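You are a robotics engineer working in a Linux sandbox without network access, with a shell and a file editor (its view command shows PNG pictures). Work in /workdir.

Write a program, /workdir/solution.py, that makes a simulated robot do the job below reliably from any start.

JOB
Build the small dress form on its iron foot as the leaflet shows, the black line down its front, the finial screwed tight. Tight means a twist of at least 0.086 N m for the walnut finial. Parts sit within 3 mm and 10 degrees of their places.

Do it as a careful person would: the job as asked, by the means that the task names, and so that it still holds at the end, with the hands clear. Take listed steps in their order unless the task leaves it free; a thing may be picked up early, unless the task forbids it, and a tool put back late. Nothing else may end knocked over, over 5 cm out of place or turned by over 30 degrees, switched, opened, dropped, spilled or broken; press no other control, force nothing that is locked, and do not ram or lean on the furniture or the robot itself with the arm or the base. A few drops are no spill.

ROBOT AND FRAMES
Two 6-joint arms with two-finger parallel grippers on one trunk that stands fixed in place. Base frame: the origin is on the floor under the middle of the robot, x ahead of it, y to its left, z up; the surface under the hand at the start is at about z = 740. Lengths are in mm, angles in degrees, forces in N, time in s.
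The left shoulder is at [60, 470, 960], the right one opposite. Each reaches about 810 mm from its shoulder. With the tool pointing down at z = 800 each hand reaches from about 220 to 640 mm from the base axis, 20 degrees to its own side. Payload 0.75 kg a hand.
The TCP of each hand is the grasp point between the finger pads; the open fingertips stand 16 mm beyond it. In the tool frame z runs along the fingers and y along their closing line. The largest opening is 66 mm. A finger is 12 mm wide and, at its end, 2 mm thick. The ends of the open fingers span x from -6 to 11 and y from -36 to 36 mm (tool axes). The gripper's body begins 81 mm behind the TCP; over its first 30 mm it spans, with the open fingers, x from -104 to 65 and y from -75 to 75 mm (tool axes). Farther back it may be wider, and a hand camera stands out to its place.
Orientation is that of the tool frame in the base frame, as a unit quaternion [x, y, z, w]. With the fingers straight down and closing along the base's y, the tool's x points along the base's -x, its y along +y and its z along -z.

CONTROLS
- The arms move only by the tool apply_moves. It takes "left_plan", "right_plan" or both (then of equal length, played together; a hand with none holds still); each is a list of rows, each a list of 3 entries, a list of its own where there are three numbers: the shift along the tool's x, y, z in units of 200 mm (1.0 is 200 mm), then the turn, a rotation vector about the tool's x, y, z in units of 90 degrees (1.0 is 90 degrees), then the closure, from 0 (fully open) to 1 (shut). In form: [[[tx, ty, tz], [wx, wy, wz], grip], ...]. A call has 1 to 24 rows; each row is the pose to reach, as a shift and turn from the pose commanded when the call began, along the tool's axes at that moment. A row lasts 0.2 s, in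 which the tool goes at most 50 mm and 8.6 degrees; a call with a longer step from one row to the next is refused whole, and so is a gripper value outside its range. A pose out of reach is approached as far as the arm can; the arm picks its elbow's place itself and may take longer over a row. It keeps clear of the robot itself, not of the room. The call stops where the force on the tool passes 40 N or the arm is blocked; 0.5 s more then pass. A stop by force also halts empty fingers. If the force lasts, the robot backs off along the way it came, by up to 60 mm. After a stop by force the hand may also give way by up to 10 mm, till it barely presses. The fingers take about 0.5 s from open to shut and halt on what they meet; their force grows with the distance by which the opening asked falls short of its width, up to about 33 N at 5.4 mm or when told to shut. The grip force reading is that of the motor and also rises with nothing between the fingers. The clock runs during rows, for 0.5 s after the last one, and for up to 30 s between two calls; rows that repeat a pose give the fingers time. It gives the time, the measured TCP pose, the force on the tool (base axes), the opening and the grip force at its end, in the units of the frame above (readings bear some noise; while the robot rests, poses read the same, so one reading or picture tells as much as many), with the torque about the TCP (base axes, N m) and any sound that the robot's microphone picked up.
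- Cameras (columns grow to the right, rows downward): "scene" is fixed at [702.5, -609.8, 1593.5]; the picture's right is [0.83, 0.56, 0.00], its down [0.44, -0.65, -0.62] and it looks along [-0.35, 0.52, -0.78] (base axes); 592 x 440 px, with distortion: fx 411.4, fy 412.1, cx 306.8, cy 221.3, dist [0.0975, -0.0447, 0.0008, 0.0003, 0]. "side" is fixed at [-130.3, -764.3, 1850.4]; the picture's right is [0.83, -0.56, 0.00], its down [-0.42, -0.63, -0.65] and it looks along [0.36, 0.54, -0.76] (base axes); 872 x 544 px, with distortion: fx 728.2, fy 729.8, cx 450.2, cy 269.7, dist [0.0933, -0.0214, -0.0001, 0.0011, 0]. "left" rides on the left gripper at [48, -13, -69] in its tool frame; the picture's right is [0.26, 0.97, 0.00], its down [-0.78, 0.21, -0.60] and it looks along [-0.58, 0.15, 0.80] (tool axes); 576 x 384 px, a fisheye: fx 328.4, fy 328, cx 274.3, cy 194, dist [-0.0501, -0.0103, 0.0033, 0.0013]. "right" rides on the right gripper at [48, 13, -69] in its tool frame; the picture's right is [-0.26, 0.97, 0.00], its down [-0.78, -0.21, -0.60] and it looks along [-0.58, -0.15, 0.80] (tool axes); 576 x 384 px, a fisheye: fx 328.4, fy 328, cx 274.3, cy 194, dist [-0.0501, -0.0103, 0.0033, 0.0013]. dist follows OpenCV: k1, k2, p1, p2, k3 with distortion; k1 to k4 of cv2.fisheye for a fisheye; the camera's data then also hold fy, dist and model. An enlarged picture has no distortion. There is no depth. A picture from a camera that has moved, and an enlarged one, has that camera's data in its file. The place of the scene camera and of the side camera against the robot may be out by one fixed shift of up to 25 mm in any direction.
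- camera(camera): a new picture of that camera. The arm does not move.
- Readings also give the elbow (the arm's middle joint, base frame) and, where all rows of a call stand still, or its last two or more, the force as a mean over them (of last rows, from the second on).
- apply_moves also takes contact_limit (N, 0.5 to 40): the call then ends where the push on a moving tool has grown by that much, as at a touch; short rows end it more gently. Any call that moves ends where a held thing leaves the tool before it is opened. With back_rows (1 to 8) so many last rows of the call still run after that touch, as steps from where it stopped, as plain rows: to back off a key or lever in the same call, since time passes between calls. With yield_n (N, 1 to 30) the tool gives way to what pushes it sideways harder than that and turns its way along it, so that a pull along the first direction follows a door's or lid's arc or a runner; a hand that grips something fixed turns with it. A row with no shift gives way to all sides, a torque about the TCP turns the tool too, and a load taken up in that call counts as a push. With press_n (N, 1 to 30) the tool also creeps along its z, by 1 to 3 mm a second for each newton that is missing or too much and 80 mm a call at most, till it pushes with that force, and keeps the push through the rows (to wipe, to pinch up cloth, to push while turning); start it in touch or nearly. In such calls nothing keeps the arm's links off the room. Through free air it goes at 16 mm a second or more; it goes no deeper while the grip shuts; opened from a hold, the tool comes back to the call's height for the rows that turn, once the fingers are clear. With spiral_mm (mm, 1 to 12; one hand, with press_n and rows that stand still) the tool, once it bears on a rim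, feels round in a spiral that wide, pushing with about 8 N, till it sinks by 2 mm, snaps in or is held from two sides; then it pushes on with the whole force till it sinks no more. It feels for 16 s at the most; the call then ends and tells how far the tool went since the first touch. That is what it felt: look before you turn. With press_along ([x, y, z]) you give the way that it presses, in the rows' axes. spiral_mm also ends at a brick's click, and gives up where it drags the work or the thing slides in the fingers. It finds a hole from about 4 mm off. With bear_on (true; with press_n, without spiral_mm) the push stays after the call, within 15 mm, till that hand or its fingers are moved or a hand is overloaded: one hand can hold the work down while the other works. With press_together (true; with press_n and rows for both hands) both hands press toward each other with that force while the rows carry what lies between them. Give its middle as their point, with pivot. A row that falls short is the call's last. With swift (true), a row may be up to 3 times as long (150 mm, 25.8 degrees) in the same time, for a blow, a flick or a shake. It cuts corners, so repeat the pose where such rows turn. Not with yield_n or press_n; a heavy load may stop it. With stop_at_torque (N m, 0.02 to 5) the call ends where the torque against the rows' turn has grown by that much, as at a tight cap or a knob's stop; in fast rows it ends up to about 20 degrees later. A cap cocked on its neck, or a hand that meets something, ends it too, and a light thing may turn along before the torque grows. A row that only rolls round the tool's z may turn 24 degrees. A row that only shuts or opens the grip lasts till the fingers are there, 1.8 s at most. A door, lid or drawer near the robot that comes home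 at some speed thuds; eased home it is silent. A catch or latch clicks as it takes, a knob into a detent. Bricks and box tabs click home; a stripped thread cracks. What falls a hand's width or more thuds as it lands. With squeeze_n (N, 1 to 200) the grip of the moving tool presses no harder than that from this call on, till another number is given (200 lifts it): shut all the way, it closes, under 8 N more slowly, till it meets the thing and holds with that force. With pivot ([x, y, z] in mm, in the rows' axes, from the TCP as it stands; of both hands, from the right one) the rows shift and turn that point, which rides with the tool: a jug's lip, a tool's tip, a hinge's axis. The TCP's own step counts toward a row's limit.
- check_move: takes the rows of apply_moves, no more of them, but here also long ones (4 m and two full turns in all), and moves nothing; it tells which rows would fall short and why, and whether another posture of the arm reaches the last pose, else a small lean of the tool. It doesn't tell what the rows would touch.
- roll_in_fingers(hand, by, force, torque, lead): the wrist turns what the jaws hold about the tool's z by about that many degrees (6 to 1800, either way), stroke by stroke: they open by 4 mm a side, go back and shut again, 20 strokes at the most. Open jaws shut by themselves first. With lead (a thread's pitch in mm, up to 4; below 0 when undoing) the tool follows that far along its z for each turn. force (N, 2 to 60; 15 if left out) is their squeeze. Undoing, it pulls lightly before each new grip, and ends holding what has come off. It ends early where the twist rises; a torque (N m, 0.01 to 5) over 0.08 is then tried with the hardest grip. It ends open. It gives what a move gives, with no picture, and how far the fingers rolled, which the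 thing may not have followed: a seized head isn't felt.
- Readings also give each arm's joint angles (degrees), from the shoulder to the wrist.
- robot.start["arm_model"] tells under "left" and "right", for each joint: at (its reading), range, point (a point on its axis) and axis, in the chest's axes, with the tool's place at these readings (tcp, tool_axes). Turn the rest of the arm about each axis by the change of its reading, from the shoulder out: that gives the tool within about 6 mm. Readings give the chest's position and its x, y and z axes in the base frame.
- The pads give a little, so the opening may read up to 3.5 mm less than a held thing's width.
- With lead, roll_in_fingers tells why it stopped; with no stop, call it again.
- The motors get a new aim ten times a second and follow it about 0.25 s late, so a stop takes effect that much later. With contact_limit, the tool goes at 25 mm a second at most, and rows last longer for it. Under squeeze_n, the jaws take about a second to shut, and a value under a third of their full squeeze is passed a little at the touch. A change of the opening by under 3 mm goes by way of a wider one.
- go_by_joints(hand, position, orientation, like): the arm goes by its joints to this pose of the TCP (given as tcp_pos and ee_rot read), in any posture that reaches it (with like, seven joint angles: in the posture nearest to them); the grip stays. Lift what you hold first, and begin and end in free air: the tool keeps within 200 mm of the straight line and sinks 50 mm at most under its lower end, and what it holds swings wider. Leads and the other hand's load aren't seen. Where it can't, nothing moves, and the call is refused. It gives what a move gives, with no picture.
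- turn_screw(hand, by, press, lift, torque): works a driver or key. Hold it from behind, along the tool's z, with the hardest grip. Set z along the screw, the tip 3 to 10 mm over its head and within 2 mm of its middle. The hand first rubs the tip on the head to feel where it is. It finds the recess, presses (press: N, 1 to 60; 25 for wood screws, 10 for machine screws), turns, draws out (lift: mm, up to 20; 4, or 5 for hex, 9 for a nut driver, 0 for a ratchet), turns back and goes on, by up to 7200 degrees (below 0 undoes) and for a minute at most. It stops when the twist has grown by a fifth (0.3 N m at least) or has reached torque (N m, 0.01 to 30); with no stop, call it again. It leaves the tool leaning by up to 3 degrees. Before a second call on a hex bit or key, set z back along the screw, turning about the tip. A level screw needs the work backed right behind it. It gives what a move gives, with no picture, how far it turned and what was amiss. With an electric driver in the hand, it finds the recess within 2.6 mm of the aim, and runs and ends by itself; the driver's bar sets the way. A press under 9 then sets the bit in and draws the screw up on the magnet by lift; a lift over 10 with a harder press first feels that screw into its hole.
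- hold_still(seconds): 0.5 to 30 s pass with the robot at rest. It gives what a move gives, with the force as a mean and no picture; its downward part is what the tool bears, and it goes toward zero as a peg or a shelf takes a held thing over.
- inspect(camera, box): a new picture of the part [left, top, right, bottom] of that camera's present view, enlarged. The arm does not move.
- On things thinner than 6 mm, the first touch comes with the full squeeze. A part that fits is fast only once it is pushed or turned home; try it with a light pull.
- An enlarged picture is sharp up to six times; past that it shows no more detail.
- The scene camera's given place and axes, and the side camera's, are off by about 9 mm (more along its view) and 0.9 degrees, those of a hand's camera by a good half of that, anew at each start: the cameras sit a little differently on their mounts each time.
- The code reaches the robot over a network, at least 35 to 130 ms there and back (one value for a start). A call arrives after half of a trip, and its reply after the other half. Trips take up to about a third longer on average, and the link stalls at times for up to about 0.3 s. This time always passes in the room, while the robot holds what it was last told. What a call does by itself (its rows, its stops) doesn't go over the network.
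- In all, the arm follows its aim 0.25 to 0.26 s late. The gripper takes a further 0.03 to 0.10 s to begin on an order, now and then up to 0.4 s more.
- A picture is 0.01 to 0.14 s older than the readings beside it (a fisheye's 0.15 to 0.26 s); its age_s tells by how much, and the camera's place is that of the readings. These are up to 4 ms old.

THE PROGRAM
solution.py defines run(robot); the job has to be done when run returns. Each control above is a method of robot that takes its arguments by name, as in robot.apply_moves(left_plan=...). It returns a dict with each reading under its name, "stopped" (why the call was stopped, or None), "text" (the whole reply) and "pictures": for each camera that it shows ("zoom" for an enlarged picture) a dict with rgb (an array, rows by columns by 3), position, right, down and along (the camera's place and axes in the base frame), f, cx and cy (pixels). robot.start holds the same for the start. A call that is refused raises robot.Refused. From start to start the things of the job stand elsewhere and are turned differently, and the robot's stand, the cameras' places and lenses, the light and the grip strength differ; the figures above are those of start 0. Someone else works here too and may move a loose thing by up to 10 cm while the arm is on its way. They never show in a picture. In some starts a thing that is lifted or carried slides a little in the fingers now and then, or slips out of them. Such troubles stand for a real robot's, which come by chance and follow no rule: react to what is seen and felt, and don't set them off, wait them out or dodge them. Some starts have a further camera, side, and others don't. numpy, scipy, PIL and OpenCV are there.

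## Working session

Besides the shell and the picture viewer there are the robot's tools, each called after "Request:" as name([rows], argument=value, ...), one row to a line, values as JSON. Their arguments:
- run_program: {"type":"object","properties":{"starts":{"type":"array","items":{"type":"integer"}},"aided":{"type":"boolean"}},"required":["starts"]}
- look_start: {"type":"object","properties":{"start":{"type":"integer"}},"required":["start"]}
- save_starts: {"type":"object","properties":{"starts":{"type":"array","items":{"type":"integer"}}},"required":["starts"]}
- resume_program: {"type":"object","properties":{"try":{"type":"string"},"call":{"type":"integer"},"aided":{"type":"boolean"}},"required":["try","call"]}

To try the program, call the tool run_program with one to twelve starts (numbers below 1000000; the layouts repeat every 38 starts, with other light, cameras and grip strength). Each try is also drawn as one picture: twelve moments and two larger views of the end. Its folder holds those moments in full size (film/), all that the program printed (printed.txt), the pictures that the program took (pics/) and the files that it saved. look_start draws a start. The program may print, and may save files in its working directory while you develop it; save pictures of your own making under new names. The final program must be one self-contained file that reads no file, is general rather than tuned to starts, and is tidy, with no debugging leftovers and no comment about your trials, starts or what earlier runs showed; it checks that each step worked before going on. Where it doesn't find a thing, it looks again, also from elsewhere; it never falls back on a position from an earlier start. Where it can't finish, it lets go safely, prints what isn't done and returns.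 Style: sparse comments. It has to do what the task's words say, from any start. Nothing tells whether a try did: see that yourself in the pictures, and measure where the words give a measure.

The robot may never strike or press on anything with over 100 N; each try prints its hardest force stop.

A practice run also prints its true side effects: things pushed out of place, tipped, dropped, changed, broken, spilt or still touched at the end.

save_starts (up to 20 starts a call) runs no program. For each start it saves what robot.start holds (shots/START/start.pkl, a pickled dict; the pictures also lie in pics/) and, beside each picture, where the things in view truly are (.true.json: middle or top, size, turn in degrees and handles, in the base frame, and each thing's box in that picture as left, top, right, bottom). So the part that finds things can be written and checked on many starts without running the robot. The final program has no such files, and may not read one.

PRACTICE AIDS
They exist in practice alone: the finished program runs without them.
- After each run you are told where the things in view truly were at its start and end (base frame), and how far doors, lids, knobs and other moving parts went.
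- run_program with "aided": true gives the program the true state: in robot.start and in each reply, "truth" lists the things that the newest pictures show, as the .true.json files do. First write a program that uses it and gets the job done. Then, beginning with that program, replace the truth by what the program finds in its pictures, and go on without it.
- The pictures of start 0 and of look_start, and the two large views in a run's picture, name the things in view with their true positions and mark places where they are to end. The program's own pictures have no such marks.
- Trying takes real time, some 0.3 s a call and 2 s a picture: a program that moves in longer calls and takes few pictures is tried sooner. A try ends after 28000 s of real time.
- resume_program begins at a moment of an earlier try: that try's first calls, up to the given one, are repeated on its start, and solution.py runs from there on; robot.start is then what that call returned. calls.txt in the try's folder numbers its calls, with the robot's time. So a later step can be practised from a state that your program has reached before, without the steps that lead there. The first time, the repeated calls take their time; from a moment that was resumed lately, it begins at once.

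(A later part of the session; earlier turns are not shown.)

```bash
cd /workdir; cat src/e_bench.py src/d_arm.py
```

```text
# ---------------------------------------------------------------- what is where

FOUND, SURE = 0.52, 0.68
JOINT_DOUBT = [1, 0.7, 0.7, 2.5, 2, 5]


class Bench:
    """The known places of things, and the sightings from which the arms and their cameras are calibrated."""

    def __init__(self, arms):
        self.arms = arms
        self.kit, self.board, self.leaflet = make_kit(), make_board(), make_leaflet()
        self.table = 740.0
        self.trails, self.old_trails = {}, []

    def standing(self, *without):
        return [(part, part.pose) for part in self.kit if part.pose is not None and part not in without]

    def missing(self):
        return [part for part in self.kit if part.pose is None]

    def blockers(self, view, centre, radius, *without):
        """The known parts that may hide a ball of space."""
        ray = centre - view.eye
        return [(part.solids[0], T, 1.0) for part, T in self.standing(*without)
                if (part.centre - view.eye) @ ray > 0 and view.eye[2] > T[2, 3] + part.top
                and norm(np.cross(part.centre - view.eye, unit(ray))) < radius + part.radius]

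    def on_board(self, points):
        """How far inside the board's edge points lie."""
        return (BOARD[:2] - np.abs(apply(inv(self.board.pose), points)[..., :2])).min(-1)

    def from_brink(self, points):
        """How far points lie from the table's near edge, which is just past the board's."""
        return apply(inv(self.board.pose), points)[..., 0] + BOARD[0] + 25

    def rested(self, view, part, fit):
        """A fitted pose, moved along the line of sight until it rests on the board or on the table."""
        T = fit.pose
        centre = apply(T, part.middle)
        inside = self.on_board(centre) if self.board.pose is not None else 20
        if tilt_of(T) < (12 if inside > 8 else 4):
            T = placed(levelled(T), part.middle, centre)
            inside += 8
        level = self.table + BOARD[2] * (inside > 2)
        ray = unit(centre - view.eye)
        fit.afloat = (level - apply(T, part.corners)[:, 2].min()) / ray[2]
        doubt = depth_doubt(view, part, fit)
        if abs(fit.afloat) > 4 * doubt + 1:
            return fit.pose
        return moved(T, ray * fit.afloat / (1 + (1.3 / doubt) ** 2))

    def note(self, view, part, fit):
        """Takes a fit as the place of a loose part."""
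        T = self.rested(view, part, fit)
        if part.pose is None or norm(gap(part.pose, T)[0]) > 8:
            self.forget(part)
        part.pose = T
        self.log(view, part, fit)

    def log(self, view, part, fit):
        if view.camera.arm:
            seen = apply(inv(view.pose), apply(fit.pose, part.middle))
            self.trails.setdefault(part, []).append((view.camera, view.motors, seen, depth_doubt(view, part, fit)))

    def forget(self, part):
        if part in self.trails:
            self.old_trails.append((self.trails.pop(part), self.known_height(part)))
        part.pose = None

    def known_height(self, part):
        flat = part.pose is not None and tilt_of(part.pose) < 1 and part.pose[2, 3] < self.table + 22
        if flat and (self.board.pose is None or self.on_board(part.centre) > 8):
            return BOARD[2] + part.middle[2]
        return None

    def calibrate(self):
        """Joint offsets, camera mounts and table height that make all sightings of each thing agree."""
        knobs = [(arm, values, i) for arm in self.arms for values in (arm.offset, arm.camera.error) for i in range(6)]
        prior = 1 / np.square(sum((JOINT_DOUBT + arm.camera.doubt for arm in self.arms), []) + [3.0])
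        trails = self.old_trails + [(trail, self.known_height(part)) for part, trail in self.trails.items()]
        for tolerance in (40, 15, 6, 3, 2.5):
            errors = np.array([values[i] for _, values, i in knobs] + [self.table - 740])
            H = np.diag(prior / (1 + prior * errors ** 2 / 4))
            g, cache = -H @ errors, {}
            for trail, height in trails:
                terms = []
                for camera, motors, seen, depth in trail:
                    if id(motors) not in cache:
                        cache[id(motors)] = camera_rates(camera, motors, knobs)
                    C, rates = cache[id(motors)]
                    ray = C[:3, :3] @ unit(seen)
                    spread = np.eye(3) * (0.3 + 0.0015 * norm(seen)) ** 2 + np.outer(ray, ray) * depth ** 2
                    terms.append((apply(C, seen), (rates @ np.r_[seen, 1]).T, np.linalg.inv(spread)))
                if height:
                    rates = np.zeros((3, len(prior)))
                    rates[2, -1] = 1
                    terms.append((UP * (self.table + height), rates, np.diag([0, 0, 4.0])))
                places, rates, weights = map(np.array, zip(*terms))
                W = weights
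                for _ in range(4):
                    miss = places - np.linalg.solve(W.sum(0), np.einsum("nij,nj->i", W, places))
                    off = np.einsum("ni,nij,nj->n", miss, weights, miss)
                    used, W = W, weights / (1 + off / tolerance ** 2)[:, None, None]
                rates = rates - np.linalg.solve(used.sum(0), (used @ rates).sum(0))
                H += np.einsum("nia,nib->ab", rates, used @ rates)
                g -= np.einsum("ni,nia->a", miss, used @ rates)
            step = np.linalg.solve(H, g)
            for (_, values, i), change in zip(knobs, step):
                values[i] += change
            self.table += step[-1]
        for arm in self.arms:
            arm.aim = arm.joints

    def spot(self, view, part, guesses, radius, doubt=(6, 6, 6, 5, 5, 10), blockers=()):
        """The best fit of a part within a distance of guesses that share their middle, or None."""
        if view is None:
            return None
        centre = apply(guesses[0], part.middle)
        sight = unit(view.eye - centre)
        normal = UP if sight[2] > 0.5 else sight
        extent = radius + 1.1 * part.radius / (sight @ normal) + 4
        blockers = [*blockers, *self.blockers(view, centre, extent, part)]
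        grain = max(1.4 * view.grain(centre), extent / 90, part.radius / 45)
        chart = Chart(view, levelled(pose(centre), normal), extent, grain)
        slides = [chart.slide(part, T, radius) for T in guesses]
        fit = best([best_fit(view, chart, part, slides, doubt, blockers), Fit(view, part, guesses[0], doubt, blockers, 2)])
        for _ in range(2 * view.shaded):
            if 0.2 < fit.quality < 0.8:
                shifts = [sight * nearer for nearer in (0, 3, -3, 7, -7)] + [*chart.pose[:3, :2].T, *-chart.pose[:3, :2].T]
                fit = best([fit] + [Fit(view, part, moved(fit.pose, shift), doubt, blockers, 1.5) for shift in shifts])
        return fit if fit.quality > FOUND else None

    def scan(self, view, parts, beyond=60, tumbled=False):
        """Searches a whole view, up to a distance beyond the board, for loose parts: a list of (part, fit)."""
        level = self.table + BOARD[2]
        cell = np.clip(0.11 * (view.eye[2] - level), 20, 50)
        cells = np.array([(x, y, level) for x in np.arange(200 + cell, 850, 2 * cell)
                          for y in np.arange(-900, 900, 2 * cell)])
        cells = cells[view.clear(cells[:, None] + rectangle(14, -cell, cell, -cell, cell) * [0.6, 0.6, 1]).any(1)]
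        cells = cells[self.in_range(cells, beyond, cell)]
        if not len(cells) or not parts:
            return []
        centre, radius = (cells.min(0) + cells.max(0)) / 2 + UP * 14, np.ptp(cells, axis=0).max() / 2 + cell + 75
        sheet = [] if self.leaflet.pose is None else [(self.leaflet.solids[0], self.leaflet.pose, 5.0)]
        chart = Chart(view, pose(centre), radius, max(1.3, radius / 250), sheet + self.blockers(view, centre, radius))
        columns, rows = chart.pixel(cells + UP * 14).astype(int).T
        found = []
        for part in parts:
            attitudes = part.attitudes(tumbled)
            hinted = cells[chart.hints(part, cell + 0.4 * part.radius)[rows, columns]]
            scores = [max(chart.slide(part, moved(T, c), cell + 2)[0] for T in attitudes[::2]) for c in hinted]
            for k in np.argsort(scores)[::-1][:3]:
                if scores[k] > max(0.15, 0.7 * max(scores)):
                    slides = [chart.slide(part, moved(T, hinted[k]), cell + 2) for T in attitudes]
                    blockers = sheet + self.blockers(view, hinted[k], 2 * cell + part.radius)
                    fit = best_fit(view, chart, part, slides, (15, 15, 15, 5, 5, 10), blockers)
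                    if fit.quality > FOUND + 0.08 * part.round and fit.share > 0.6:
                        found.append((part, fit))
        return [(part, fit) for part, fit in found if self.in_range(fit.pose[:3, 3], beyond)]

    def in_range(self, points, beyond, slack=0):
        if self.board.pose is None:
            return points[..., 0] < 700 + slack
        return (self.on_board(points) > -beyond - slack) & (self.from_brink(points) > -15 - slack)

    def adopt(self, sightings, slack=3):
        """Gives the parts that have no place yet those free places that, taken together, suit them best."""
        scores, spots, poses = np.zeros((len(self.kit), len(sightings))), [], {}
        for view, part, fit in sightings:
            T = self.rested(view, part, fit)
            centre = apply(T, part.middle)
            score = fit.quality / (1 + (fit.afloat / (depth_doubt(view, part, fit) + slack) / 3) ** 4)
            taken = any(other.distance(apply(inv(U), [[*centre[:2], other.centre[2]]]))[0] < 5
                        for other, U in self.standing() if abs(other.centre[2] - centre[2]) < 40
                        and (other.name != "foot" or part.last_seen is None or across(other.centre, centre) < 22))
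            refuted = part.missed_at is not None and across(part.missed_at, centre) < 12
            if part.pose is None and score > FOUND - 0.04 and not taken and not refuted:
                spots.append(centre)
                key = self.kit.index(part), int(np.argmax(across(np.array(spots), centre) < 20 + slack))
                score += 0.3 * (part.radius > 33)
                if score > scores[key]:
                    scores[key], poses[key] = score, T
        for key in zip(*linear_sum_assignment(scores, maximize=True)):
            if key in poses:
                self.kit[key[0]].pose = poses[key]

    def gather(self, views, wanted, slack):
        sightings = []
        for view in views:
            hits = self.scan(view, wanted)
            sightings += [(view, *hit) for hit in hits]
            self.adopt([(view, part, fit) for part, fit in hits if part.radius > 33 and fit.quality > 0.75], slack)
            wanted = [part for part in wanted if part.pose is None]
        self.adopt(sightings, slack)

    def find_fingertips(self, camera, views):
        """Corrects a hand camera's mount by where it sees its own fingers."""
        tips, mount, needed = make_fingertips(), camera.mount, SURE
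        for view in views:
            view.pose, view.blockers = mount, []
            guesses = [pose(unit(view.eye) * nearer) for nearer in sorted(range(-24, 25, 3), key=abs)]
            fit = self.spot(view, tips, guesses, 18, [10] * 3 + [0.4] * 3)
            if fit and fit.quality > needed:
                camera.mount, camera.doubt[:3], needed = inv(fit.pose) @ mount, [0.4] * 3, fit.quality
        trace("tips", needed * 100, *gap(mount, camera.mount))
        for view in views:
            view.refresh()

    def digest(self, views):
        """Finds the kit and the board in overlapping views from both hands, and calibrates on them."""
        for arm in self.arms:
            self.find_fingertips(arm.camera, [view for view in views if view.camera is arm.camera])
        self.gather(views, [part for part in self.kit if part.radius > 33], 15)
        self.review(views, 55)
        self.find_board(views)
        self.gather(views, self.missing(), 3)
        self.review(views, 8)

    def review(self, views, radius):
        self.trails, best = {}, {}
        for view in views:
            for part, T in self.standing():
                fit = view.clear(part.centre[None])[0] and self.spot(view, part, [T], radius, (15, 15, 15, 4, 4, 10))
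                if fit and fit.share > 0.6:
                    self.log(view, part, fit)
                    if part not in best or fit.quality > best[part][1].quality:
                        best[part] = view, fit, inv(view.pose) @ fit.pose
        self.calibrate()
        for view in views:
            view.refresh()
        for part, (view, fit, seen) in best.items():
            fit.pose = view.pose @ seen
            part.pose = self.rested(view, part, fit)

    def find_board(self, views):
        places = np.array([part.centre for part, _ in self.standing()])
        frame = pose((*(places.min(0) + places.max(0))[:2] / 2, self.table + BOARD[2]))
        total, count = 0, 0
        for view in views:
            chart = Chart(view, frame, 680, 3.5, faint=0.02)
            total, count = total + np.array(chart.edges) * chart.known, count + chart.known
        chart.edges = (total + 0.05) / (count + 0.25)
        self.board.pose = max((chart.slide(self.board, frame @ spin(yaw), 220) for yaw in np.arange(-20, 20, 0.7)),
                              key=lambda slide: slide[0])[1]
        for doubt in (3, 0.2):
            for view in views:
                fit = Fit(view, self.board, self.board.pose, [doubt, doubt, 1e-3, 1e-4, 1e-4, doubt / 5], reach=5)
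                if fit.quality > 0.3:
                    self.board.pose = fit.pose

    def find_leaflet(self, cameras):
        """Trues the fixed cameras on the board. Unseen, the leaflet is taken to stand right at the board's edge."""
        board, leaflet, needed = self.board, self.leaflet, FOUND
        leaflet.pose = board.pose @ pose((BOARD[0] + 30, 0, -BOARD[2]))
        for camera in cameras:
            view = camera.take(board.centre + UP * 60, 520)
            fit = self.spot(view, board, [board.pose], 40, (20, 20, 20, 1, 1, 1.5))
            if fit:
                camera.mount = board.pose @ inv(fit.pose) @ camera.mount
                view.refresh()
                guess = board.pose @ pose((BOARD[0] + 80, 0, -BOARD[2]))
                chart = Chart(view, pose(apply(guess, leaflet.middle)), 750, 5, faint=0.03)
                slides = [chart.slide(leaflet, guess @ pose((0, y, 0), (0, 0, yaw)), 45)
                          for y in (-135, -45, 45, 135) for yaw in range(-20, 21, 2)]
                for _, T in sorted(slides, key=lambda slide: -slide[0])[:5]:
                    fit = Fit(view, leaflet, T, (30, 30, 2, 0.3, 2, 3), reach=12)
                    if fit.quality > needed:
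                        leaflet.pose, needed = levelled(fit.pose), fit.quality


def depth_doubt(view, part, fit):
    return 0.4 + norm(fit.pose[:3, 3] - view.eye) * (0.1 + 0.3 * fit.grain) / part.radius


def camera_rates(camera, motors, knobs):
    """A hand camera's pose, and how it changes with each calibrated value."""
    C = camera.pose(motors)
    rates = np.zeros((len(knobs) + 1, 3, 4))
    for k, (arm, values, i) in enumerate(knobs):
        if arm is camera.arm:
            values[i] += 0.01
            rates[k] = (camera.pose(motors) - C)[:3] / 0.01
            values[i] -= 0.01
    return C, rates


def best(fits):
    return max(fits, key=lambda fit: fit.quality)


def best_fit(view, chart, part, slides, doubt, blockers):
    """Fits the best few distinct slides, and, if none convinces, the best one leaning each way."""
    starts = []
    for _, T in sorted(slides, key=lambda slide: -slide[0]):
        if len(starts) < 3 and all(norm(gap(T, other)[1]) > 40 for other in starts):
            starts.append(T)
    reach = max(2.5, 2 * chart.step)
    fit = best(Fit(view, part, T, doubt, blockers, reach) for T in starts)
    if 0.2 < fit.quality < SURE and doubt[3] > 2 and part.name != "finial":
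        centre = apply(fit.pose, part.middle)
        leans = [placed(moved(T, 0, heading(way) * lean), part.middle, centre)
                 for T in starts[:2] for way in range(0, 360, 45) for lean in (16, 36)]
        leans = sorted((chart.slide(part, T, 8) for T in leans), key=lambda slide: -slide[0])[:3]
        fit = best([fit] + [Fit(view, part, T, doubt, blockers, reach) for _, T in leans])
    return fit


# ---------------------------------------------------------------- arms

CRANK, LINK, HAND, OPENING = 59.6, 300.0, 199.7, 66.0
LOWEST, HIGHEST = np.array([-165, -60, 14, -165, 13, -165]), np.array([165, 68, 160, 165, 121, 165])
PARK = np.array([0.0, -25, 108, 0, 97, 0])
PLAY, LEARNING = np.array([0.28, 0.7, 0.4, 0.03, 0.02, 0.2]), np.array([0.4, 0.6, 0.5, 0.05, 0.05, 0.1])
PAD = np.array([2.5, 0.0, 9.0])
FINGER = Solid([rectangle(-75, -20, 20, 5, 26), rectangle(-45, -28, 30, 4, 28),
                rectangle(-22, -19, 20, 2.5, 22), rectangle(16, -2.5, 8, 0, 2)])


class Trouble(Exception):
    """A step did not work out."""


def finger_poses(tool, width):
    return [tool @ np.diag([1, side, 1, 1]) @ pose((0, width / 2, 0)) for side in (1, -1)]


def hinge(axis, angle, shift=(0, 0, 0)):
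    c, s = math.cos(math.radians(angle)), math.sin(math.radians(angle))
    x, y, z = shift
    if axis == "y":
        return np.array([[c, 0, s, x], [0, 1, 0, y], [-s, 0, c, z], [0, 0, 0, 1]])
    return np.array([[c, -s, 0, x], [s, c, 0, y], [0, 0, 1, z], [0, 0, 0, 1]])


class Arm:
    """Works in true joint angles: what the motors read, plus offsets that the pictures give."""

    def __init__(self, robot, side):
        self.robot, self.side = robot, side
        self.shoulder = np.add(robot.start["chest position"], robot.start["arm_model"][side]["point"][1])
        self.offset, self.sag, self.trend = np.zeros(6), np.zeros(6), np.zeros(6)
        self.closure, self.load, self.grip, self.astray = 0.0, None, None, False
        self.read(robot.start)
        self.command = self.aim = self.motors
        self.camera = Camera(robot, side, self)

    def fk(self, q):
        return (hinge("z", q[0], self.shoulder) @ hinge("y", q[1]) @ hinge("y", q[2], (CRANK, 0, LINK))
                @ hinge("z", q[3], (0, 0, LINK)) @ hinge("y", q[4]) @ hinge("z", q[5], (0, 0, HAND)))

    def ik(self, T):
        x, y, z = T[:3, 3] - HAND * T[:3, 2] - self.shoulder
        upper, crank = math.hypot(CRANK, LINK), math.degrees(math.atan2(CRANK, LINK))
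        d = min(max(math.hypot(x, y, z), 20), upper + LINK - 1e-6)
        swing, lean = math.degrees(math.atan2(y, x)), math.degrees(math.atan2(math.hypot(x, y), z))
        first = lean - math.degrees(math.acos((upper ** 2 + d * d - LINK ** 2) / (2 * upper * d))) - crank
        second = lean + math.degrees(math.acos((LINK ** 2 + d * d - upper ** 2) / (2 * LINK * d)))
        M = (hinge("z", swing) @ hinge("y", second)).T @ T
        wrist = math.atan2(M[1, 2], M[0, 2]), math.acos(max(-1, min(1, M[2, 2]))), math.atan2(M[2, 1], -M[2, 0])
        return np.array([swing, first, second - first, *map(math.degrees, wrist)])

    def solve(self, T, spare=0):
        q, spare = self.ik(T), spare * np.array([1, 0.25, 0.8, 1, 0.5, 1])
        return q if ((q > LOWEST + spare) & (q < HIGHEST - spare)).all() else None

    @property
    def joints(self):
        return self.motors + self.offset

    @property
    def tool(self):
        return self.fk(self.joints)

    @property
    def load_pose(self):
        return self.tool @ inv(self.grip)

    def read(self, reply):
        *axis, w = reply[self.side + "_ee_rot"]
        turn = unit(axis) * 2 * math.degrees(math.atan2(norm(axis), w))
        self.motors = self.ik(pose(reply[self.side + "_tcp_pos"], turn))
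        self.width, self.twist = reply[self.side + "_width"], reply[self.side + "_wrist_torque"][2]
        return reply

    def reset(self, q):
        """Goes to a posture by the robot's own path, after which the commanded pose is known exactly."""
        T = self.fk(q - self.offset)
        turn = np.radians(turn_of(T))
        mirror = 1 if self.side == "right" else -1
        self.read(self.robot.go_by_joints(
            hand=self.side, position=T[:3, 3].tolist(),
            orientation=[*(unit(turn) * math.sin(norm(turn) / 2)).tolist(), math.cos(norm(turn) / 2)],
            like=np.insert((q - self.offset) * [mirror, 1, 1, mirror, 1, mirror], 2, 0).tolist()))
        self.command, self.aim, self.astray = q - self.offset, q, False

    def send(self, commands, **options):
        """Plays motor commands, one a row, or more where the step is too long for one."""
        path = []
        for a, b in zip([self.command, *commands], commands):
            shift, turn = gap(self.fk(a), self.fk(b))
            most = 8.2 if np.abs(a - b)[:5].max() > 1e-6 else 23
            path += list(np.linspace(a, b, int(max(norm(shift) / 47, norm(turn) / most)) + 2)[1:])
        for first in range(0, len(path), 24):
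            start = inv(self.fk(self.command))
            steps = [start @ self.fk(q) for q in path[first:first + 24]]
            rows = [[(T[:3, 3] / 200).tolist(), (turn_of(T) / 90).tolist(), self.closure] for T in steps]
            reply = self.read(self.robot.apply_moves(**{self.side + "_plan": rows}, **options))
            self.command = path[first + len(rows) - 1]
            if reply["stopped"] or norm(gap(self.fk(self.command), self.fk(self.motors))[0]) > 45:
                self.command, self.aim, self.astray = self.motors, self.joints, True
                if "torque grew" in (reply["stopped"] or ""):
                    break
                raise Trouble(f"the {self.side} arm stopped: {reply['stopped'] or 'short of its aim'}")
        return reply

    def roll(self, by, pace=22.0, **options):
        """Turns the last joint alone, by `pace` degrees a row."""
        path = np.linspace(self.command, self.command + [0, 0, 0, 0, 0, by], int(abs(by) / pace) + 2)[1:]
        for stretch in np.array_split(path, int(abs(by) / 155) + 1):
            self.send(stretch, **options)
        self.aim = self.joints

    def follow(self, path, rest=1):
        """Plays postures, one a row, leading each joint by its friction."""
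        commands = []
        for q in path:
            self.trend = np.clip(self.trend + (q - self.aim) / 0.1, -1, 1)
            self.aim = q
            commands.append(q - self.offset + self.sag + PLAY * self.trend)
        self.send(commands + commands[-1:] * rest)

    def travel(self, stations):
        """Sweeps through postures in free air, gently at both ends."""
        stations = [self.aim, *stations]
        dense = np.concatenate([np.linspace(a, b, 25) for a, b in zip(stations, stations[1:])])
        poses = [self.fk(q) for q in dense]
        steps = [max(norm(s) / 40, norm(t) / 7.2) + 1e-6 for s, t in map(gap, poses, poses[1:])]
        run = np.r_[0, np.cumsum(steps)]
        calls = math.ceil(run[-1] / 21)
        rows = np.arange(math.ceil(run[-1] / calls + 1))
        pace = np.minimum(np.minimum(rows, rows[::-1]) + 0.5, 1)
        for k in range(calls):
            at = (k + np.cumsum(pace) / pace.sum()) * run[-1] / calls
            self.follow(np.transpose([np.interp(at, run, column) for column in dense.T]), int(k == calls - 1))
        self.learn()

    def learn(self):
        self.sag = (self.sag + LEARNING * (self.aim - self.joints)).clip(-2, 2)
        self.aim = self.joints

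    def relax(self):
        """From the next row on, no joint strains against its friction, so that none slips by itself."""
        self.aim, self.trend = self.joints, np.zeros(6)

    def glide(self, T, step=12.0, rest=1):
        """Moves the tool along a straight line."""
        start = self.fk(self.aim)
        shift, turn = gap(start, T)
        n = math.ceil(max(norm(shift) / step, norm(turn) / 6, 0.5))
        path = [self.ik(moved(start, shift * k / n, turn * k / n)) for k in range(1, n + 1)]
        for first in range(0, n, 22):
            self.follow(path[first:first + 22], rest)

    def open(self, width=OPENING):
        self.closure = max(0.0, 1 - width / OPENING)
        self.send([self.command])

    def shut(self):
        self.open(0)
```

```bash
cd /workdir; cat src/f_plan.py src/b_parts.py
```

```text
# ---------------------------------------------------------------- planning

STANDOFF = 60.0
STAND = (118, -122)  # How far the upper front edge of the robot's stand lies ahead of the shoulders and above them.


def block(x0, x1, y0, y1, z0, z1):
    sides = [np.linspace(a, b, math.ceil((b - a) / 24) + 1) for a, b in ((x0, x1), (y0, y1), (z0, z1))]
    return np.array([p for p in itertools.product(*sides) if any(v in (s[0], s[-1]) for v, s in zip(p, sides))])


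# The rail, the camera, the bracket and the wrist.
HAND_POINTS = np.r_[block(-24, 24, -79, 79, -97, -71), block(24, 68, -26, 26, -90, -66),
                    block(-117, -35, -28, 28, -135, -90), block(-36, 36, -36, 36, -225, -100)]
FINGER_POINTS = np.concatenate([np.linspace(a, b, 6) for a, b in zip(FINGER.points, FINGER.points[4:])])
FOREARM_POINTS = block(-24, 24, -24, 24, 0, LINK)[::2]


def backed(T, distance):
    return T @ pose((0, 0, -distance))


class Grip:
    """A pose of the tool in a part's frame: pads at a point, closing line turned by yaw, fingers leaning about it."""

    def __init__(self, point, yaw, lean, width, cost=0.0):
        self.pose = placed(hinge("z", yaw) @ hinge("y", 180 - lean), PAD, point)
        self.width, self.cost = width, cost + abs(lean) / 30
        self.point, self.yaw, self.lean = point, yaw, lean
        self.opening = min(OPENING, width + 24, 2.1 * width)


def grips_for(part, T):
    leans = (0, 12, -12, 22, -22, 30, -30, 37, -37, 44, -44, 53, -53)
    height = {"foot": 24, "column": 44, "plate": 9.5, "ring": 9.2, "neck": 12, "finial": 15}.get(part.name, 11.5)
    body = part.solids[0]
    width = np.ptp(body.corners[:, 1])
    if part.round:
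        level, width = bearing(np.cross(T[2, :3], UP)) + 90, min(width, 29)
        if tilt_of(T) < 60:
            return [Grip(UP * (height + abs(lean) / 20), level + yaw, lean, width)
                    for lean in leans for yaw in range(0, 360, 15)]
        return [Grip(UP * max(share * part.height, 5), level + yaw, side * lean, width, abs(0.6 - share))
                for lean in (37, 44, 53, 66, 78, 90, 102, 114, 126, 134) for side in (1, -1)
                for yaw in (0, 15, -15, 180, 165, 195) for share in (0.6, 0.2)[:1 + (part.height > 40 and lean > 60)]]
    grips = [Grip((0, body.middle[1], height + abs(lean) / 30), yaw, lean, width) for lean in leans for yaw in (0, 180)]
    if part.name == "shoulder":  # Its sides taper: only its peg gives a hold.
        grips = []
    width = np.ptp(part.solids[1].corners[:, 1])
    return grips + [Grip(UP * (part.height + 7.3 + abs(lean) / 25), yaw + skew, lean, width + abs(skew) / 4,
                         2 * bool(grips) + abs(skew) / 8) for yaw in (0, 180) for skew in (0, 20, -20) for lean in leans]


class Planner:
    def __init__(self, bench):
        self.bench = bench
        self.builder = self.site = self.dock = None
        self.berth = 30

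    def body(self, arm, q, width, load=None):
        tool = arm.fk(q)
        forearm = hinge("z", q[0], arm.shoulder) @ hinge("y", q[1]) @ hinge("y", q[2], (CRANK, 0, LINK))
        finger = FINGER_POINTS + [0, width / 2, 0]
        hand = np.r_[finger, finger * [1, -1, 1], HAND_POINTS]
        if load:
            hand = np.r_[hand, apply(inv(arm.grip), load.corners[::2])]
        return np.r_[apply(tool, hand), apply(forearm, FOREARM_POINTS)]

    def clearance(self, points, things, berth=8):
        """The least distance from the parts, the leaflet, the robot's own stand and, less strictly, the ground."""
        bench = self.bench
        if bench.leaflet.pose is None:
            return np.minimum(points[:, 2] - bench.table - 120, 730 - points[:, 0]).min()
        least = (points[:, 2] - bench.table - BOARD[2] * (bench.on_board(points) > -1)).min() + 3
        least = min(least, (points[:, [0, 2]] - bench.arms[0].shoulder[[0, 2]] - STAND).max(1).min())
        x, y, z = apply(inv(bench.leaflet.pose), points).T
        back, half, top = LEAFLET
        least = min(least, np.maximum.reduce([0.87 * (z * back / top - x), np.abs(y) - half, z - top]).min() - 8)
        for part, T in things:
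            near = points[norm(points - apply(T, part.middle)) < part.radius + 40]
            if len(near):
                stacked = T[2, 3] > bench.table + 25
                least = min(least, part.distance(apply(inv(T), near)).min() - berth * stacked)
        return least

    def room(self, arm, postures):
        """The clearance of an arm, as it is now loaded, from everything, the other arm included."""
        points = np.concatenate([self.body(arm, q, arm.width if arm.load else OPENING, arm.load) for q in postures])
        other = self.other(arm)
        balls = apply(other.tool, [(0, 0, -25), (-25, 0, -105), (0, 0, -195)])
        apart = (norm(points[:, None] - balls) - [70, 100, 60]).min()
        return min(apart, self.clearance(points, self.bench.standing(arm.load)))

    def other(self, arm):
        return next(a for a in self.bench.arms if a is not arm)

    def route(self, arm, goal):
        """Postures that lead to the goal through free air."""
        start = arm.aim

        def lifted(q, z):
            T = arm.fk(q)
            if z <= T[2, 3]:
                return q
            inward = -heading(q[0])
            return next((p for d in range(0, 200, 15)
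                         if (p := arm.solve(moved(T, UP * (z - T[2, 3]) + inward * d), 3)) is not None), q)

        def free(stations, margin):
            for a, b in zip(stations, stations[1:]):
                n = int(np.max(np.abs(b - a) / [2, 2, 3, 6, 6, 10])) + 3
                sweep = np.linspace(a, b, n)[1:-1]
                needed = min([margin] + [self.room(arm, [q]) - 2 for q in (a, b) if q is start or q is goal])
                ends = [self.room(arm, [q]) for q in (a, b) if q is not start and q is not goal]
                if min([self.room(arm, sweep), *ends]) < needed or n > 9 and self.room(arm, sweep[3:-3]) < margin:
                    return False
            return True

        top = max(arm.fk(q)[2, 3] for q in (start, goal))
        heights = sorted([top] + [self.bench.table + z for z in (0, 110, 160, 230, 300, 370, 430)])
        ways = [[lifted(start, z), lifted(goal, z)] for z in heights]
        detours = [[a, np.r_[a[0], PARK[1:]], np.r_[b[0], PARK[1:5], b[5]], b] for a, b in ways[::2]]
        if arm.load:
            ways += [[lifted(start, z), via, lifted(via, arm.fk(goal)[2, 3]), lifted(goal, z)]
                     for z in self.bench.table + np.array([75, 110, 160]) for via in self.waypoints(arm, goal, z)]
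            ways.sort(key=lambda way: self.exposure(arm, [start, *way, goal]))
        ways += detours
        for margin in (22, 10, 2):
            for way in ways:
                stations = [start] + [q for q in way if q is not start and q is not goal] + [goal]
                if free(stations, margin):
                    return stations[1:]
        raise Trouble(f"the {arm.side} arm finds no free way")

    def waypoints(self, arm, goal, z):
        """Postures like the goal, at a height over places of the board that are not far out of the way."""
        start, end, places = arm.tool[:3, 3], arm.fk(goal), self.bench.board_grid(70, 60)
        detour = across(places, start) + across(places, end[:3, 3]) - across(start, end[:3, 3])
        poses = [placed(spin(bearing(place - arm.shoulder) - goal[0]) @ end, (0, 0, 0), (*place[:2], z))
                 for place in places[detour < 220]]
        return [q for T in poses if (q := arm.solve(T, 5)) is not None]

    def exposure(self, arm, stations):
        """How much harm a slip along the way could do: more from high up, near the table's edge and over parts."""
        poses = [arm.fk(q) for a, b in zip(stations, stations[1:]) for q in np.linspace(a, b, 6)]
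        rows = np.array([max(norm(shift) / 40, norm(turn) / 7) for shift, turn in map(gap, poses, poses[1:])])
        points = np.array(poses)[:, :3, 3]
        points = (points[1:] + points[:-1]) / 2
        height = np.maximum(points[:, 2] - self.bench.table - 30, 0)
        harm = 0.05 + height / 700 + np.exp(-np.maximum(self.bench.from_brink(points), 0) / (20 + 0.3 * height))
        for part, _ in self.bench.standing(arm.load):
            harm += 0.15 * (across(points, part.centre) < part.half.mean() + arm.load.half.mean() + 10)
        return rows @ harm

    def gaze(self, arm, point, distance, roll=None, slant=0, azimuth=0, aside=40):
        """A posture whose camera sees a point, `aside` degrees off the fingers, from about the given direction."""
        outward = bearing(point - arm.shoulder)
        options = []
        for s, a, r in itertools.product(range(0, 90, 10), (0, 30, -30), range(-160, 180, 20)):
            sight = hinge("z", outward + azimuth + a, point) @ hinge("y", 180 - s) @ hinge("z", r, (0, 0, -distance))
            q = arm.solve(placed(sight @ hinge("y", aside), arm.camera.mount[:3, 3], sight[:3, 3]), 8)
            if q is not None:
                turn = np.abs(q - arm.aim).max() / 2 if roll is None else abs(wrap(r - roll))
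                options.append((abs(s - slant) * 3 + abs(a) / 2 + turn, q))
        return next((q for _, q in sorted(options, key=lambda o: o[0]) if self.room(arm, [q]) > 25), None)

    def display(self, arm):
        """A posture in which the fingers point toward the other arm, over the board."""
        side = np.sign(arm.shoulder[1])
        for z, x, y, yaw in itertools.product((190, 280, 380), (420, 370, 320), (70, 0, -70), (90, 65)):
            q = arm.solve(hinge("z", -side * yaw, (x, side * y, self.bench.table + z)) @ hinge("y", 90), 5)
            if q is not None and self.room(arm, [q]) > 45:
                return q
        return None

    def reaches(self, arm, T, grip, things):
        """The posture for a grip on a part at pose T, if there is room for it. May narrow the grip's opening."""
        tool = T @ grip.pose
        q = arm.solve(tool, 9) if tool[2, 2] < -0.5 and abs(tool[2, 1]) < 0.4 else None
        if q is None or (above := arm.solve(backed(tool, STANDOFF), 4)) is None:
            return None
        if self.clearance(self.body(arm, above, OPENING), things, self.berth) > 8:
            for opening in (grip.opening, min(grip.opening, grip.width + 8)):
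                if self.clearance(self.body(arm, q, opening), things, self.berth) > 3:
                    grip.opening = opening
                    return q
        return None

    def pickups(self, arm, part, T, things, most=np.inf):
        """The grips by which an arm can take a part at pose T, the best first."""
        options = []
        for grip in grips_for(part, T):
            if grip.cost <= most and (q := arm.solve(T @ grip.pose, 9)) is not None:
                options.append((grip.cost + (abs(q[5] - arm.aim[5]) + abs(q[5]) + abs(q[3])) / 400, grip))
        return (grip for _, grip in sorted(options, key=lambda o: o[0])
                if self.reaches(arm, T, grip, things) is not None)

    def stack(self, part):
        """The form on its site as it will stand before that part goes on, and the part's seat."""
        kit, T = self.bench.kit, self.site
        below = []
        for lower in kit[:kit.index(part)]:
            below.append((lower, T))
            T = raised(T, lower.height)
        return below, T

    def later(self, part):
        """The things that will stand about when it is that part's turn."""
        kit = self.bench.kit
        return self.stack(part)[0] + self.bench.standing(*kit[:kit.index(part) + 1])

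    def mounting_grip(self, part, T):
        """A straight grip by which the builder can both take the part from pose T and seat it."""
        seat = self.stack(part)[1]
        options = []
        for grip in itertools.islice(self.pickups(self.builder, part, T, self.later(part), 0), 6):
            if (q := self.builder.solve(seat @ grip.pose, 6)) is not None:
                options.append((abs(q[5] - self.builder.ik(T @ grip.pose)[5]) + 10 * len(options), grip))
        return min(options, key=lambda o: o[0])[1] if options else None

    def off_lane(self, points, site):
        """Distance from the line along which the foot slides to a site."""
        start = self.bench.kit[0].pose[:2, 3]
        way, offsets = site[:2] - start, points[..., :2] - start
        return norm(offsets - way * np.clip(offsets @ way / (way @ way + 1e-6), 0, 1)[..., None])

    def board_grid(self, margin, spacing=20):
        x, y = BOARD[:2] - margin
        return apply(self.bench.board.pose, [(a, b, 0) for a in np.linspace(-x, x, int(2 * x / spacing) + 1)
                                             for b in np.linspace(-y, y, int(2 * y / spacing) + 1)])

    def choose_site(self):
        """The arm that builds, a place for the foot over which it can hold its hand upright, and a dock nearby
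        where the other arm can leave parts for it."""
        foot = self.bench.kit[0]
        loose = [part for part, T in self.bench.standing(foot) if across(T[:3, 3], foot.centre) > 10]
        places = np.array([part.centre for part in loose]).reshape(-1, 3)
        sizes = np.array([part.half.max() for part in loose])
        docks, options = self.board_grid(25), []
        for arm in self.bench.arms:
            fetched = (across(places, arm.shoulder) > 590).sum()
            cost = (np.maximum(across(docks, self.other(arm).shoulder) - 580, 0) / 50
                    + np.maximum(across(docks, arm.shoulder) - 570, 0)
                    + np.maximum(130 - self.bench.from_brink(docks), 0) / 35
                    + (across(docks[:, None], places) < 50 + sizes).sum(1))
            for site in [foot.pose[:3, 3], *self.board_grid(72)]:
                if 330 < across(site, arm.shoulder) < 460:
                    docking = cost + np.maximum(175 - across(docks, site), 0) / 15
                    blocking = (self.off_lane(places, site) < 68 + sizes) | (across(places, site) < 125)
                    total = (across(site, foot.centre) / 100 + 1.5 * blocking.sum() + fetched
                             + max(180 - self.bench.from_brink(site), 0) / 50)
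                    options.append((total + docking.min() * (fetched > 0), arm, site, docks[docking.argmin()]))
        if not options:
            raise Trouble("neither arm can work over the board")
        _, self.builder, site, self.dock = min(options, key=lambda o: o[0])
        self.site = placed(foot.pose, (0, 0, 0), site)

    def foot_astray(self):
        return across(self.bench.kit[0].centre, self.site[:3, 3]) > 15

    def haul(self, grip):
        """Postures that draw the foot to its site, the hand righting itself on the way."""
        foot = self.bench.kit[0]
        start, way = foot.pose @ grip.pose, (self.site - foot.pose)[:3, 3] * [1, 1, 0]
        way += unit(way) * 10
        return [self.builder.ik(placed(start @ hinge("y", max(grip.lean - 12, 0) * s), PAD,
                                       apply(start, PAD) + way * s - 2 * UP))
                for s in np.linspace(0, 1, int(norm(way) / 14) + 5)]

    def hauling_grip(self):
        foot = self.bench.kit[0]
        outward = bearing(foot.centre + self.site[:3, 3] - 2 * self.builder.shoulder) - yaw_of(foot.pose)
        for lean in range(12, 54, 3):
            grip = Grip(UP * 25, outward, lean, 27)
            if self.reaches(self.builder, foot.pose, grip, []) is not None:
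                return grip
        raise Trouble("the foot is out of reach")

    def lane(self):
        """Points that the foot and the hand will sweep through."""
        foot, grip = self.bench.kit[0], self.hauling_grip()
        rims = [apply(foot.pose, oval(z, 64, n=24)) + (self.site - foot.pose)[:3, 3] * s
                for s in np.linspace(0.1, 1, 15) for z in (2, 20)]
        return np.concatenate(rims + [self.body(self.builder, q, grip.opening) for q in self.haul(grip)[::2]])

    def in_the_way(self):
        """A part that lies in the foot's lane, or could not be reached once the form stands."""
        lane = self.lane() if self.foot_astray() else None
        for part, T in self.bench.standing(self.bench.kit[0]):
            if lane is not None and part.distance(apply(inv(T), lane)).min() < 6:
                return part
            if not self.within_reach(part, self.later(part)) and self.within_reach(part, self.bench.standing(part)):
                return part
        return None

    def within_reach(self, part, things):
        return any(any(self.pickups(arm, part, part.pose, things)) for arm in self.bench.arms)

    def relocation(self, part, for_later):
        """An arm, a grip and a pose on the board from which the builder can mount the part, or None.
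        A part on its side may first have to be laid so that the builder can stand it up."""
        things = self.bench.standing(part)
        lying = tilt_of(part.pose) > 60
        for most, upright in [(1.9, True), (np.inf, True)] + [(np.inf, False)] * lying:
            for arm in (self.builder, self.other(self.builder)):
                grips = (grip for grip in self.pickups(arm, part, part.pose, things, most)
                         if abs(grip.lean) < 60 or not upright)
                grips = list(itertools.islice(grips, 150))
                for grip, T in self.settings(arm, part, grips[::1 + len(grips) // 45], part.pose, for_later, upright):
                    if (self.mounting_grip(part, T) if upright else
                            any(abs(g.lean) < 50 for g in self.pickups(self.builder, part, T, things))):
                        return arm, grip, T
        return None

    def settings(self, arm, part, grips, start, for_later=False, upright=True):
        """Grips and free poses on the board in which an arm can set down a part taken at `start`, the best first."""
        things = self.bench.standing(part)
        lane = self.lane() if self.foot_astray() else np.zeros((1, 3))
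        others = np.concatenate([lane[lane[:, 2] < self.bench.table + 90], *(apply(T, p.corners) for p, T in things)])
        places = self.board_grid(22)
        space = np.min([across(places, other.centre) - other.half.mean() for other, _ in things], 0)
        space = np.minimum(space, self.off_lane(places, self.site[:3, 3]) - 64)
        if for_later:
            space = np.minimum(space, across(places, self.dock) - 50)
        space -= part.half.mean()
        apart, reach = across(places, self.site[:3, 3]), across(places, self.builder.shoulder)
        cost = np.maximum(50 - space, 0) * 4 + np.maximum(180 - apart, 0) * 3 + np.maximum(reach - 550, 0)
        cost += np.maximum((40 if upright else 80) - self.bench.on_board(places), 0) * 2
        cost += np.maximum(130 - self.bench.from_brink(places), 0) * 3
        cost += across(places, start[:3, 3] if arm is self.builder else arm.shoulder)
        usable = (space > 8) & (reach > 250) & (reach < 578) & (across(places, arm.shoulder) < 740) & bool(grips)
        attitude = spin(0) if upright else spin(-bearing(start[:3, 2])) @ placed(start, part.middle, (0, 0, 0))
        attitude = raised(attitude, -apply(attitude, part.corners)[:, 2].min())
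        for place in places[usable][np.argsort(cost[usable])][:80]:
            options = []
            for grip in grips:
                taken = arm.ik(start @ grip.pose)
                outward = bearing(place - arm.shoulder) - grip.yaw * upright
                for yaw in range(0, 360, 30):
                    T = hinge("z", outward + yaw, place) @ attitude
                    if (q := arm.solve(T @ grip.pose, 9)) is not None:
                        options.append((grip.cost + np.abs(q - taken).max() / 150 + abs(taken[5]) / 400, grip, T))
            for _, grip, T in sorted(options, key=lambda o: o[0])[:12]:
                if part.distance(apply(inv(T), others)).min() > 9 and self.reaches(arm, T, grip, things) is not None:
                    yield grip, T


# ---------------------------------------------------------------- the kit

BIG_KEY, SMALL_KEY, PEG = (32, 22, 14), (15, 8, 11), 9
BOARD, LEAFLET = np.array([165.0, 390.0, 9.0]), np.array([148.0, 210.0, 265.0])

# The torso every 6 mm, its shoulders every 3 mm: half width, depth to the front, depth to the back, bust.
TORSO_LEVELS = np.r_[0:144:6, 144:169:3]
TORSO = np.array([
    [42.0, 42.9, 43.5, 43.9, 44.0, 43.6, 42.6, 41.4, 40.0, 38.2, 35.8, 33.5, 31.5, 30.1, 29.5, 30.0, 31.0,
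     32.2, 33.4, 34.8, 36.0, 36.9, 37.6, 38.3, 39.6, 41.3, 43.3, 44.8, 44.6, 42.9, 39.2, 31.3, 19.0],
    [25.0, 25.4, 25.7, 25.9, 26.0, 26.0, 25.8, 25.5, 25.1, 24.5, 23.6, 22.7, 22.1, 21.8, 21.9, 22.4, 23.1,
     24.4, 25.8, 27.3, 28.6, 29.7, 29.9, 28.7, 27.0, 25.3, 23.5, 21.6, 20.0, 18.5, 17.1, 15.5, 14.1],
    [28.0, 28.9, 29.5, 29.9, 30.0, 29.7, 29.0, 28.1, 27.1, 25.7, 24.2, 22.7, 21.6, 20.7, 20.3, 20.3, 20.6,
     21.0, 21.6, 22.2, 22.6, 22.9, 23.2, 23.1, 23.6, 23.3, 22.8, 22.2, 21.5, 20.5, 19.1, 17.2, 15.0],
    [0] * 18 + [0.3, 0.65, 1.25, 2.15, 2.55, 1.65] + [0] * 9]).T


class Part:
    """Origin: the middle of the underside. The front is -y. `height` is where the next part sits."""

    def __init__(self, name, height, solids, is_round=False, keyed=True):
        self.name, self.height, self.solids, self.round, self.keyed = name, height, solids, is_round, keyed
        self.corners = np.concatenate([solid.corners for solid in solids])
        self.half = np.abs(solids[0].points[:, :2]).max(0)
        self.top = self.corners[:, 2].max()
        self.middle = UP * height / 2
        self.radius = norm(self.corners - self.middle).max()
        self.pose = self.last_seen = self.missed_at = None

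    @property
    def centre(self):
        return apply(self.pose, self.middle)

    def attitudes(self, tumbled=False):
        """The ways it may rest, each with its middle over the origin."""
        if self.round:
            tips = [0] if self.name == "foot" or self.name == "ring" and not tumbled else [0, 92]
        else:
            tips = [0, 90, -90, 180, 155, -155] if tumbled else [0]
        poses = [spin(yaw) @ pose(turn=(tip, 0, 0)) for tip in tips
                 for yaw in (range(0, 360, 15 if self.radius > 20 else 45) if tip or self.keyed else [0])]
        return [placed(T, self.middle, UP * -apply(T, self.corners - self.middle)[:, 2].min()) for T in poses]

    def distance(self, points):
        """Roughly how far points, given in its own frame, lie outside it."""
        nearest = np.inf
        for solid in self.solids:
            if not solid.flat:
                half, p = np.ptp(solid.corners, axis=0) / 2, np.abs(points - solid.middle) + 1e-6
                k = norm(p[:, :2] / half[:2])
                aside = k * (k - 1) / norm(p[:, :2] / half[:2] ** 2) - 1
                nearest = np.minimum(nearest, np.maximum(aside, p[:, 2] - half[2]))
        return nearest


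def peg(z, key, paint):
    return Solid([trapezoid(z, *key), trapezoid(z + PEG - 1.95, *key), trapezoid(z + PEG, *key, 1.75)], paint)


def socket(key):
    return Solid([trapezoid(0, *key, -0.3)[::-1]])


def turned(heights, radii, paint, crease=28, n=48):
    return Solid([oval(z, r, n=n) for z, r in zip(heights, radii)], paint, crease)


def section(name, k, paint, key):
    rings = []
    for z, (a, front, back, bust) in zip(TORSO_LEVELS - 24 * k, TORSO):
        if 0 <= z <= 24:
            ring = oval(z, a, front, back, 2.33, 72)
            aside = np.degrees(np.arctan2(ring[:, 0], -ring[:, 1]))
            swell = bust * sum(np.exp(-((aside - lobe) / 36.6) ** 2) for lobe in (-27, 27))
            rings.append(ring + unit(ring * [1, 1, 0]) * swell[:, None])
    seam = np.array(rings)[:, 54]
    line = Solid([np.r_[seam + [0.93, -0.1, 0], seam[::-1] - [0.93, 0.1, 0]]])
    rim = [Solid(rings[-1:])] if key == SMALL_KEY else []
    return Part(name, 24, [Solid(rings, "linen", 40), peg(24, key, paint), socket(BIG_KEY), line] + rim)


def make_kit():
    """The parts in the leaflet's order."""
    dome = turned([0, 7.3, 9.1, 12.4, 14.5, 15.5, 16.3], [60, 60, 57, 48, 36, 24, 14], "iron", 70, 72)
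    dot = Solid([oval(14.3, 4, n=24) - [0, 40, 0]], "white")
    plate = Solid([oval(0, 41.6, 24.0, 27.1, 2.33, 72), oval(13, 42, 25, 28, 2.33, 72)], "walnut")
    column = turned(np.linspace(0, 55, 7), [13.4, 13.3, 12.9, 12.4, 12.7, 13.2, 13.5], "walnut")
    neck = turned(np.linspace(0, 20, 4), [13.55, 12.8, 12.45, 12.6], "linen")
    stud = turned([20, 38.4, 40], [2.95, 2.95, 2], "brass", 45, 24)
    finial = turned([3.1, 6.2, 17.5, 20.5, 23, 25], [9.2, 12.7, 12.7, 10.3, 7.3, 2.2], "walnut", 60)
    bore = Solid([oval(0, 3.5, n=24)[::-1]])
    torso = zip(["hem", "hip", "belly", "waist", "rib", "bust", "shoulder"],
                ["red", "orange", "yellow", "green", "teal", "blue", "purple"])
    return [Part("foot", 20, [dome, peg(20, SMALL_KEY, "brass"), turned([16.3, 20], [13.55] * 2, None), dot], True),
            Part("column", 55, [column, peg(55, SMALL_KEY, "linen"), socket(SMALL_KEY)], True),
            Part("plate", 13, [plate, peg(13, BIG_KEY, "linen"), socket(SMALL_KEY)]),
            *[section(name, k, paint, BIG_KEY if k < 6 else SMALL_KEY) for k, (name, paint) in enumerate(torso)],
            Part("neck", 20, [neck, stud, socket(SMALL_KEY)], True, False),
            Part("ring", 10, [turned([0, 10], [14.5] * 2, "silver"), Solid([oval(10, 3.5, n=24)]), bore], True, False),
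            Part("finial", 25, [finial, turned([0, 3.1], [8.9] * 2, None), bore], True, False)]


def make_fingertips():
    """The outlines of the open fingers' ends, in the tool frame."""
    tip = np.array([[12.4, 42.9, -5], [8.4, 33, 16], [-1.95, 33, 16], [-8.7, 34.7, -5]])
    return Part("fingertips", 16, [Wire([tip]), Wire([tip * [1, -1, 1]])])


def make_board():
    """Origin: the middle of its top."""
    x, y, _ = BOARD
    return Part("board", 0, [Solid([rectangle(0, -x, x, -y, y)])])


def make_leaflet():
    """The sheet on its stand. Origin: the middle of its lower edge; it leans back along +x."""
    back, half, top = LEAFLET
    return Part("leaflet", top, [Solid([rectangle(8, 0, 2, -half, half), rectangle(top, back, back + 2, -half, half)])])
```

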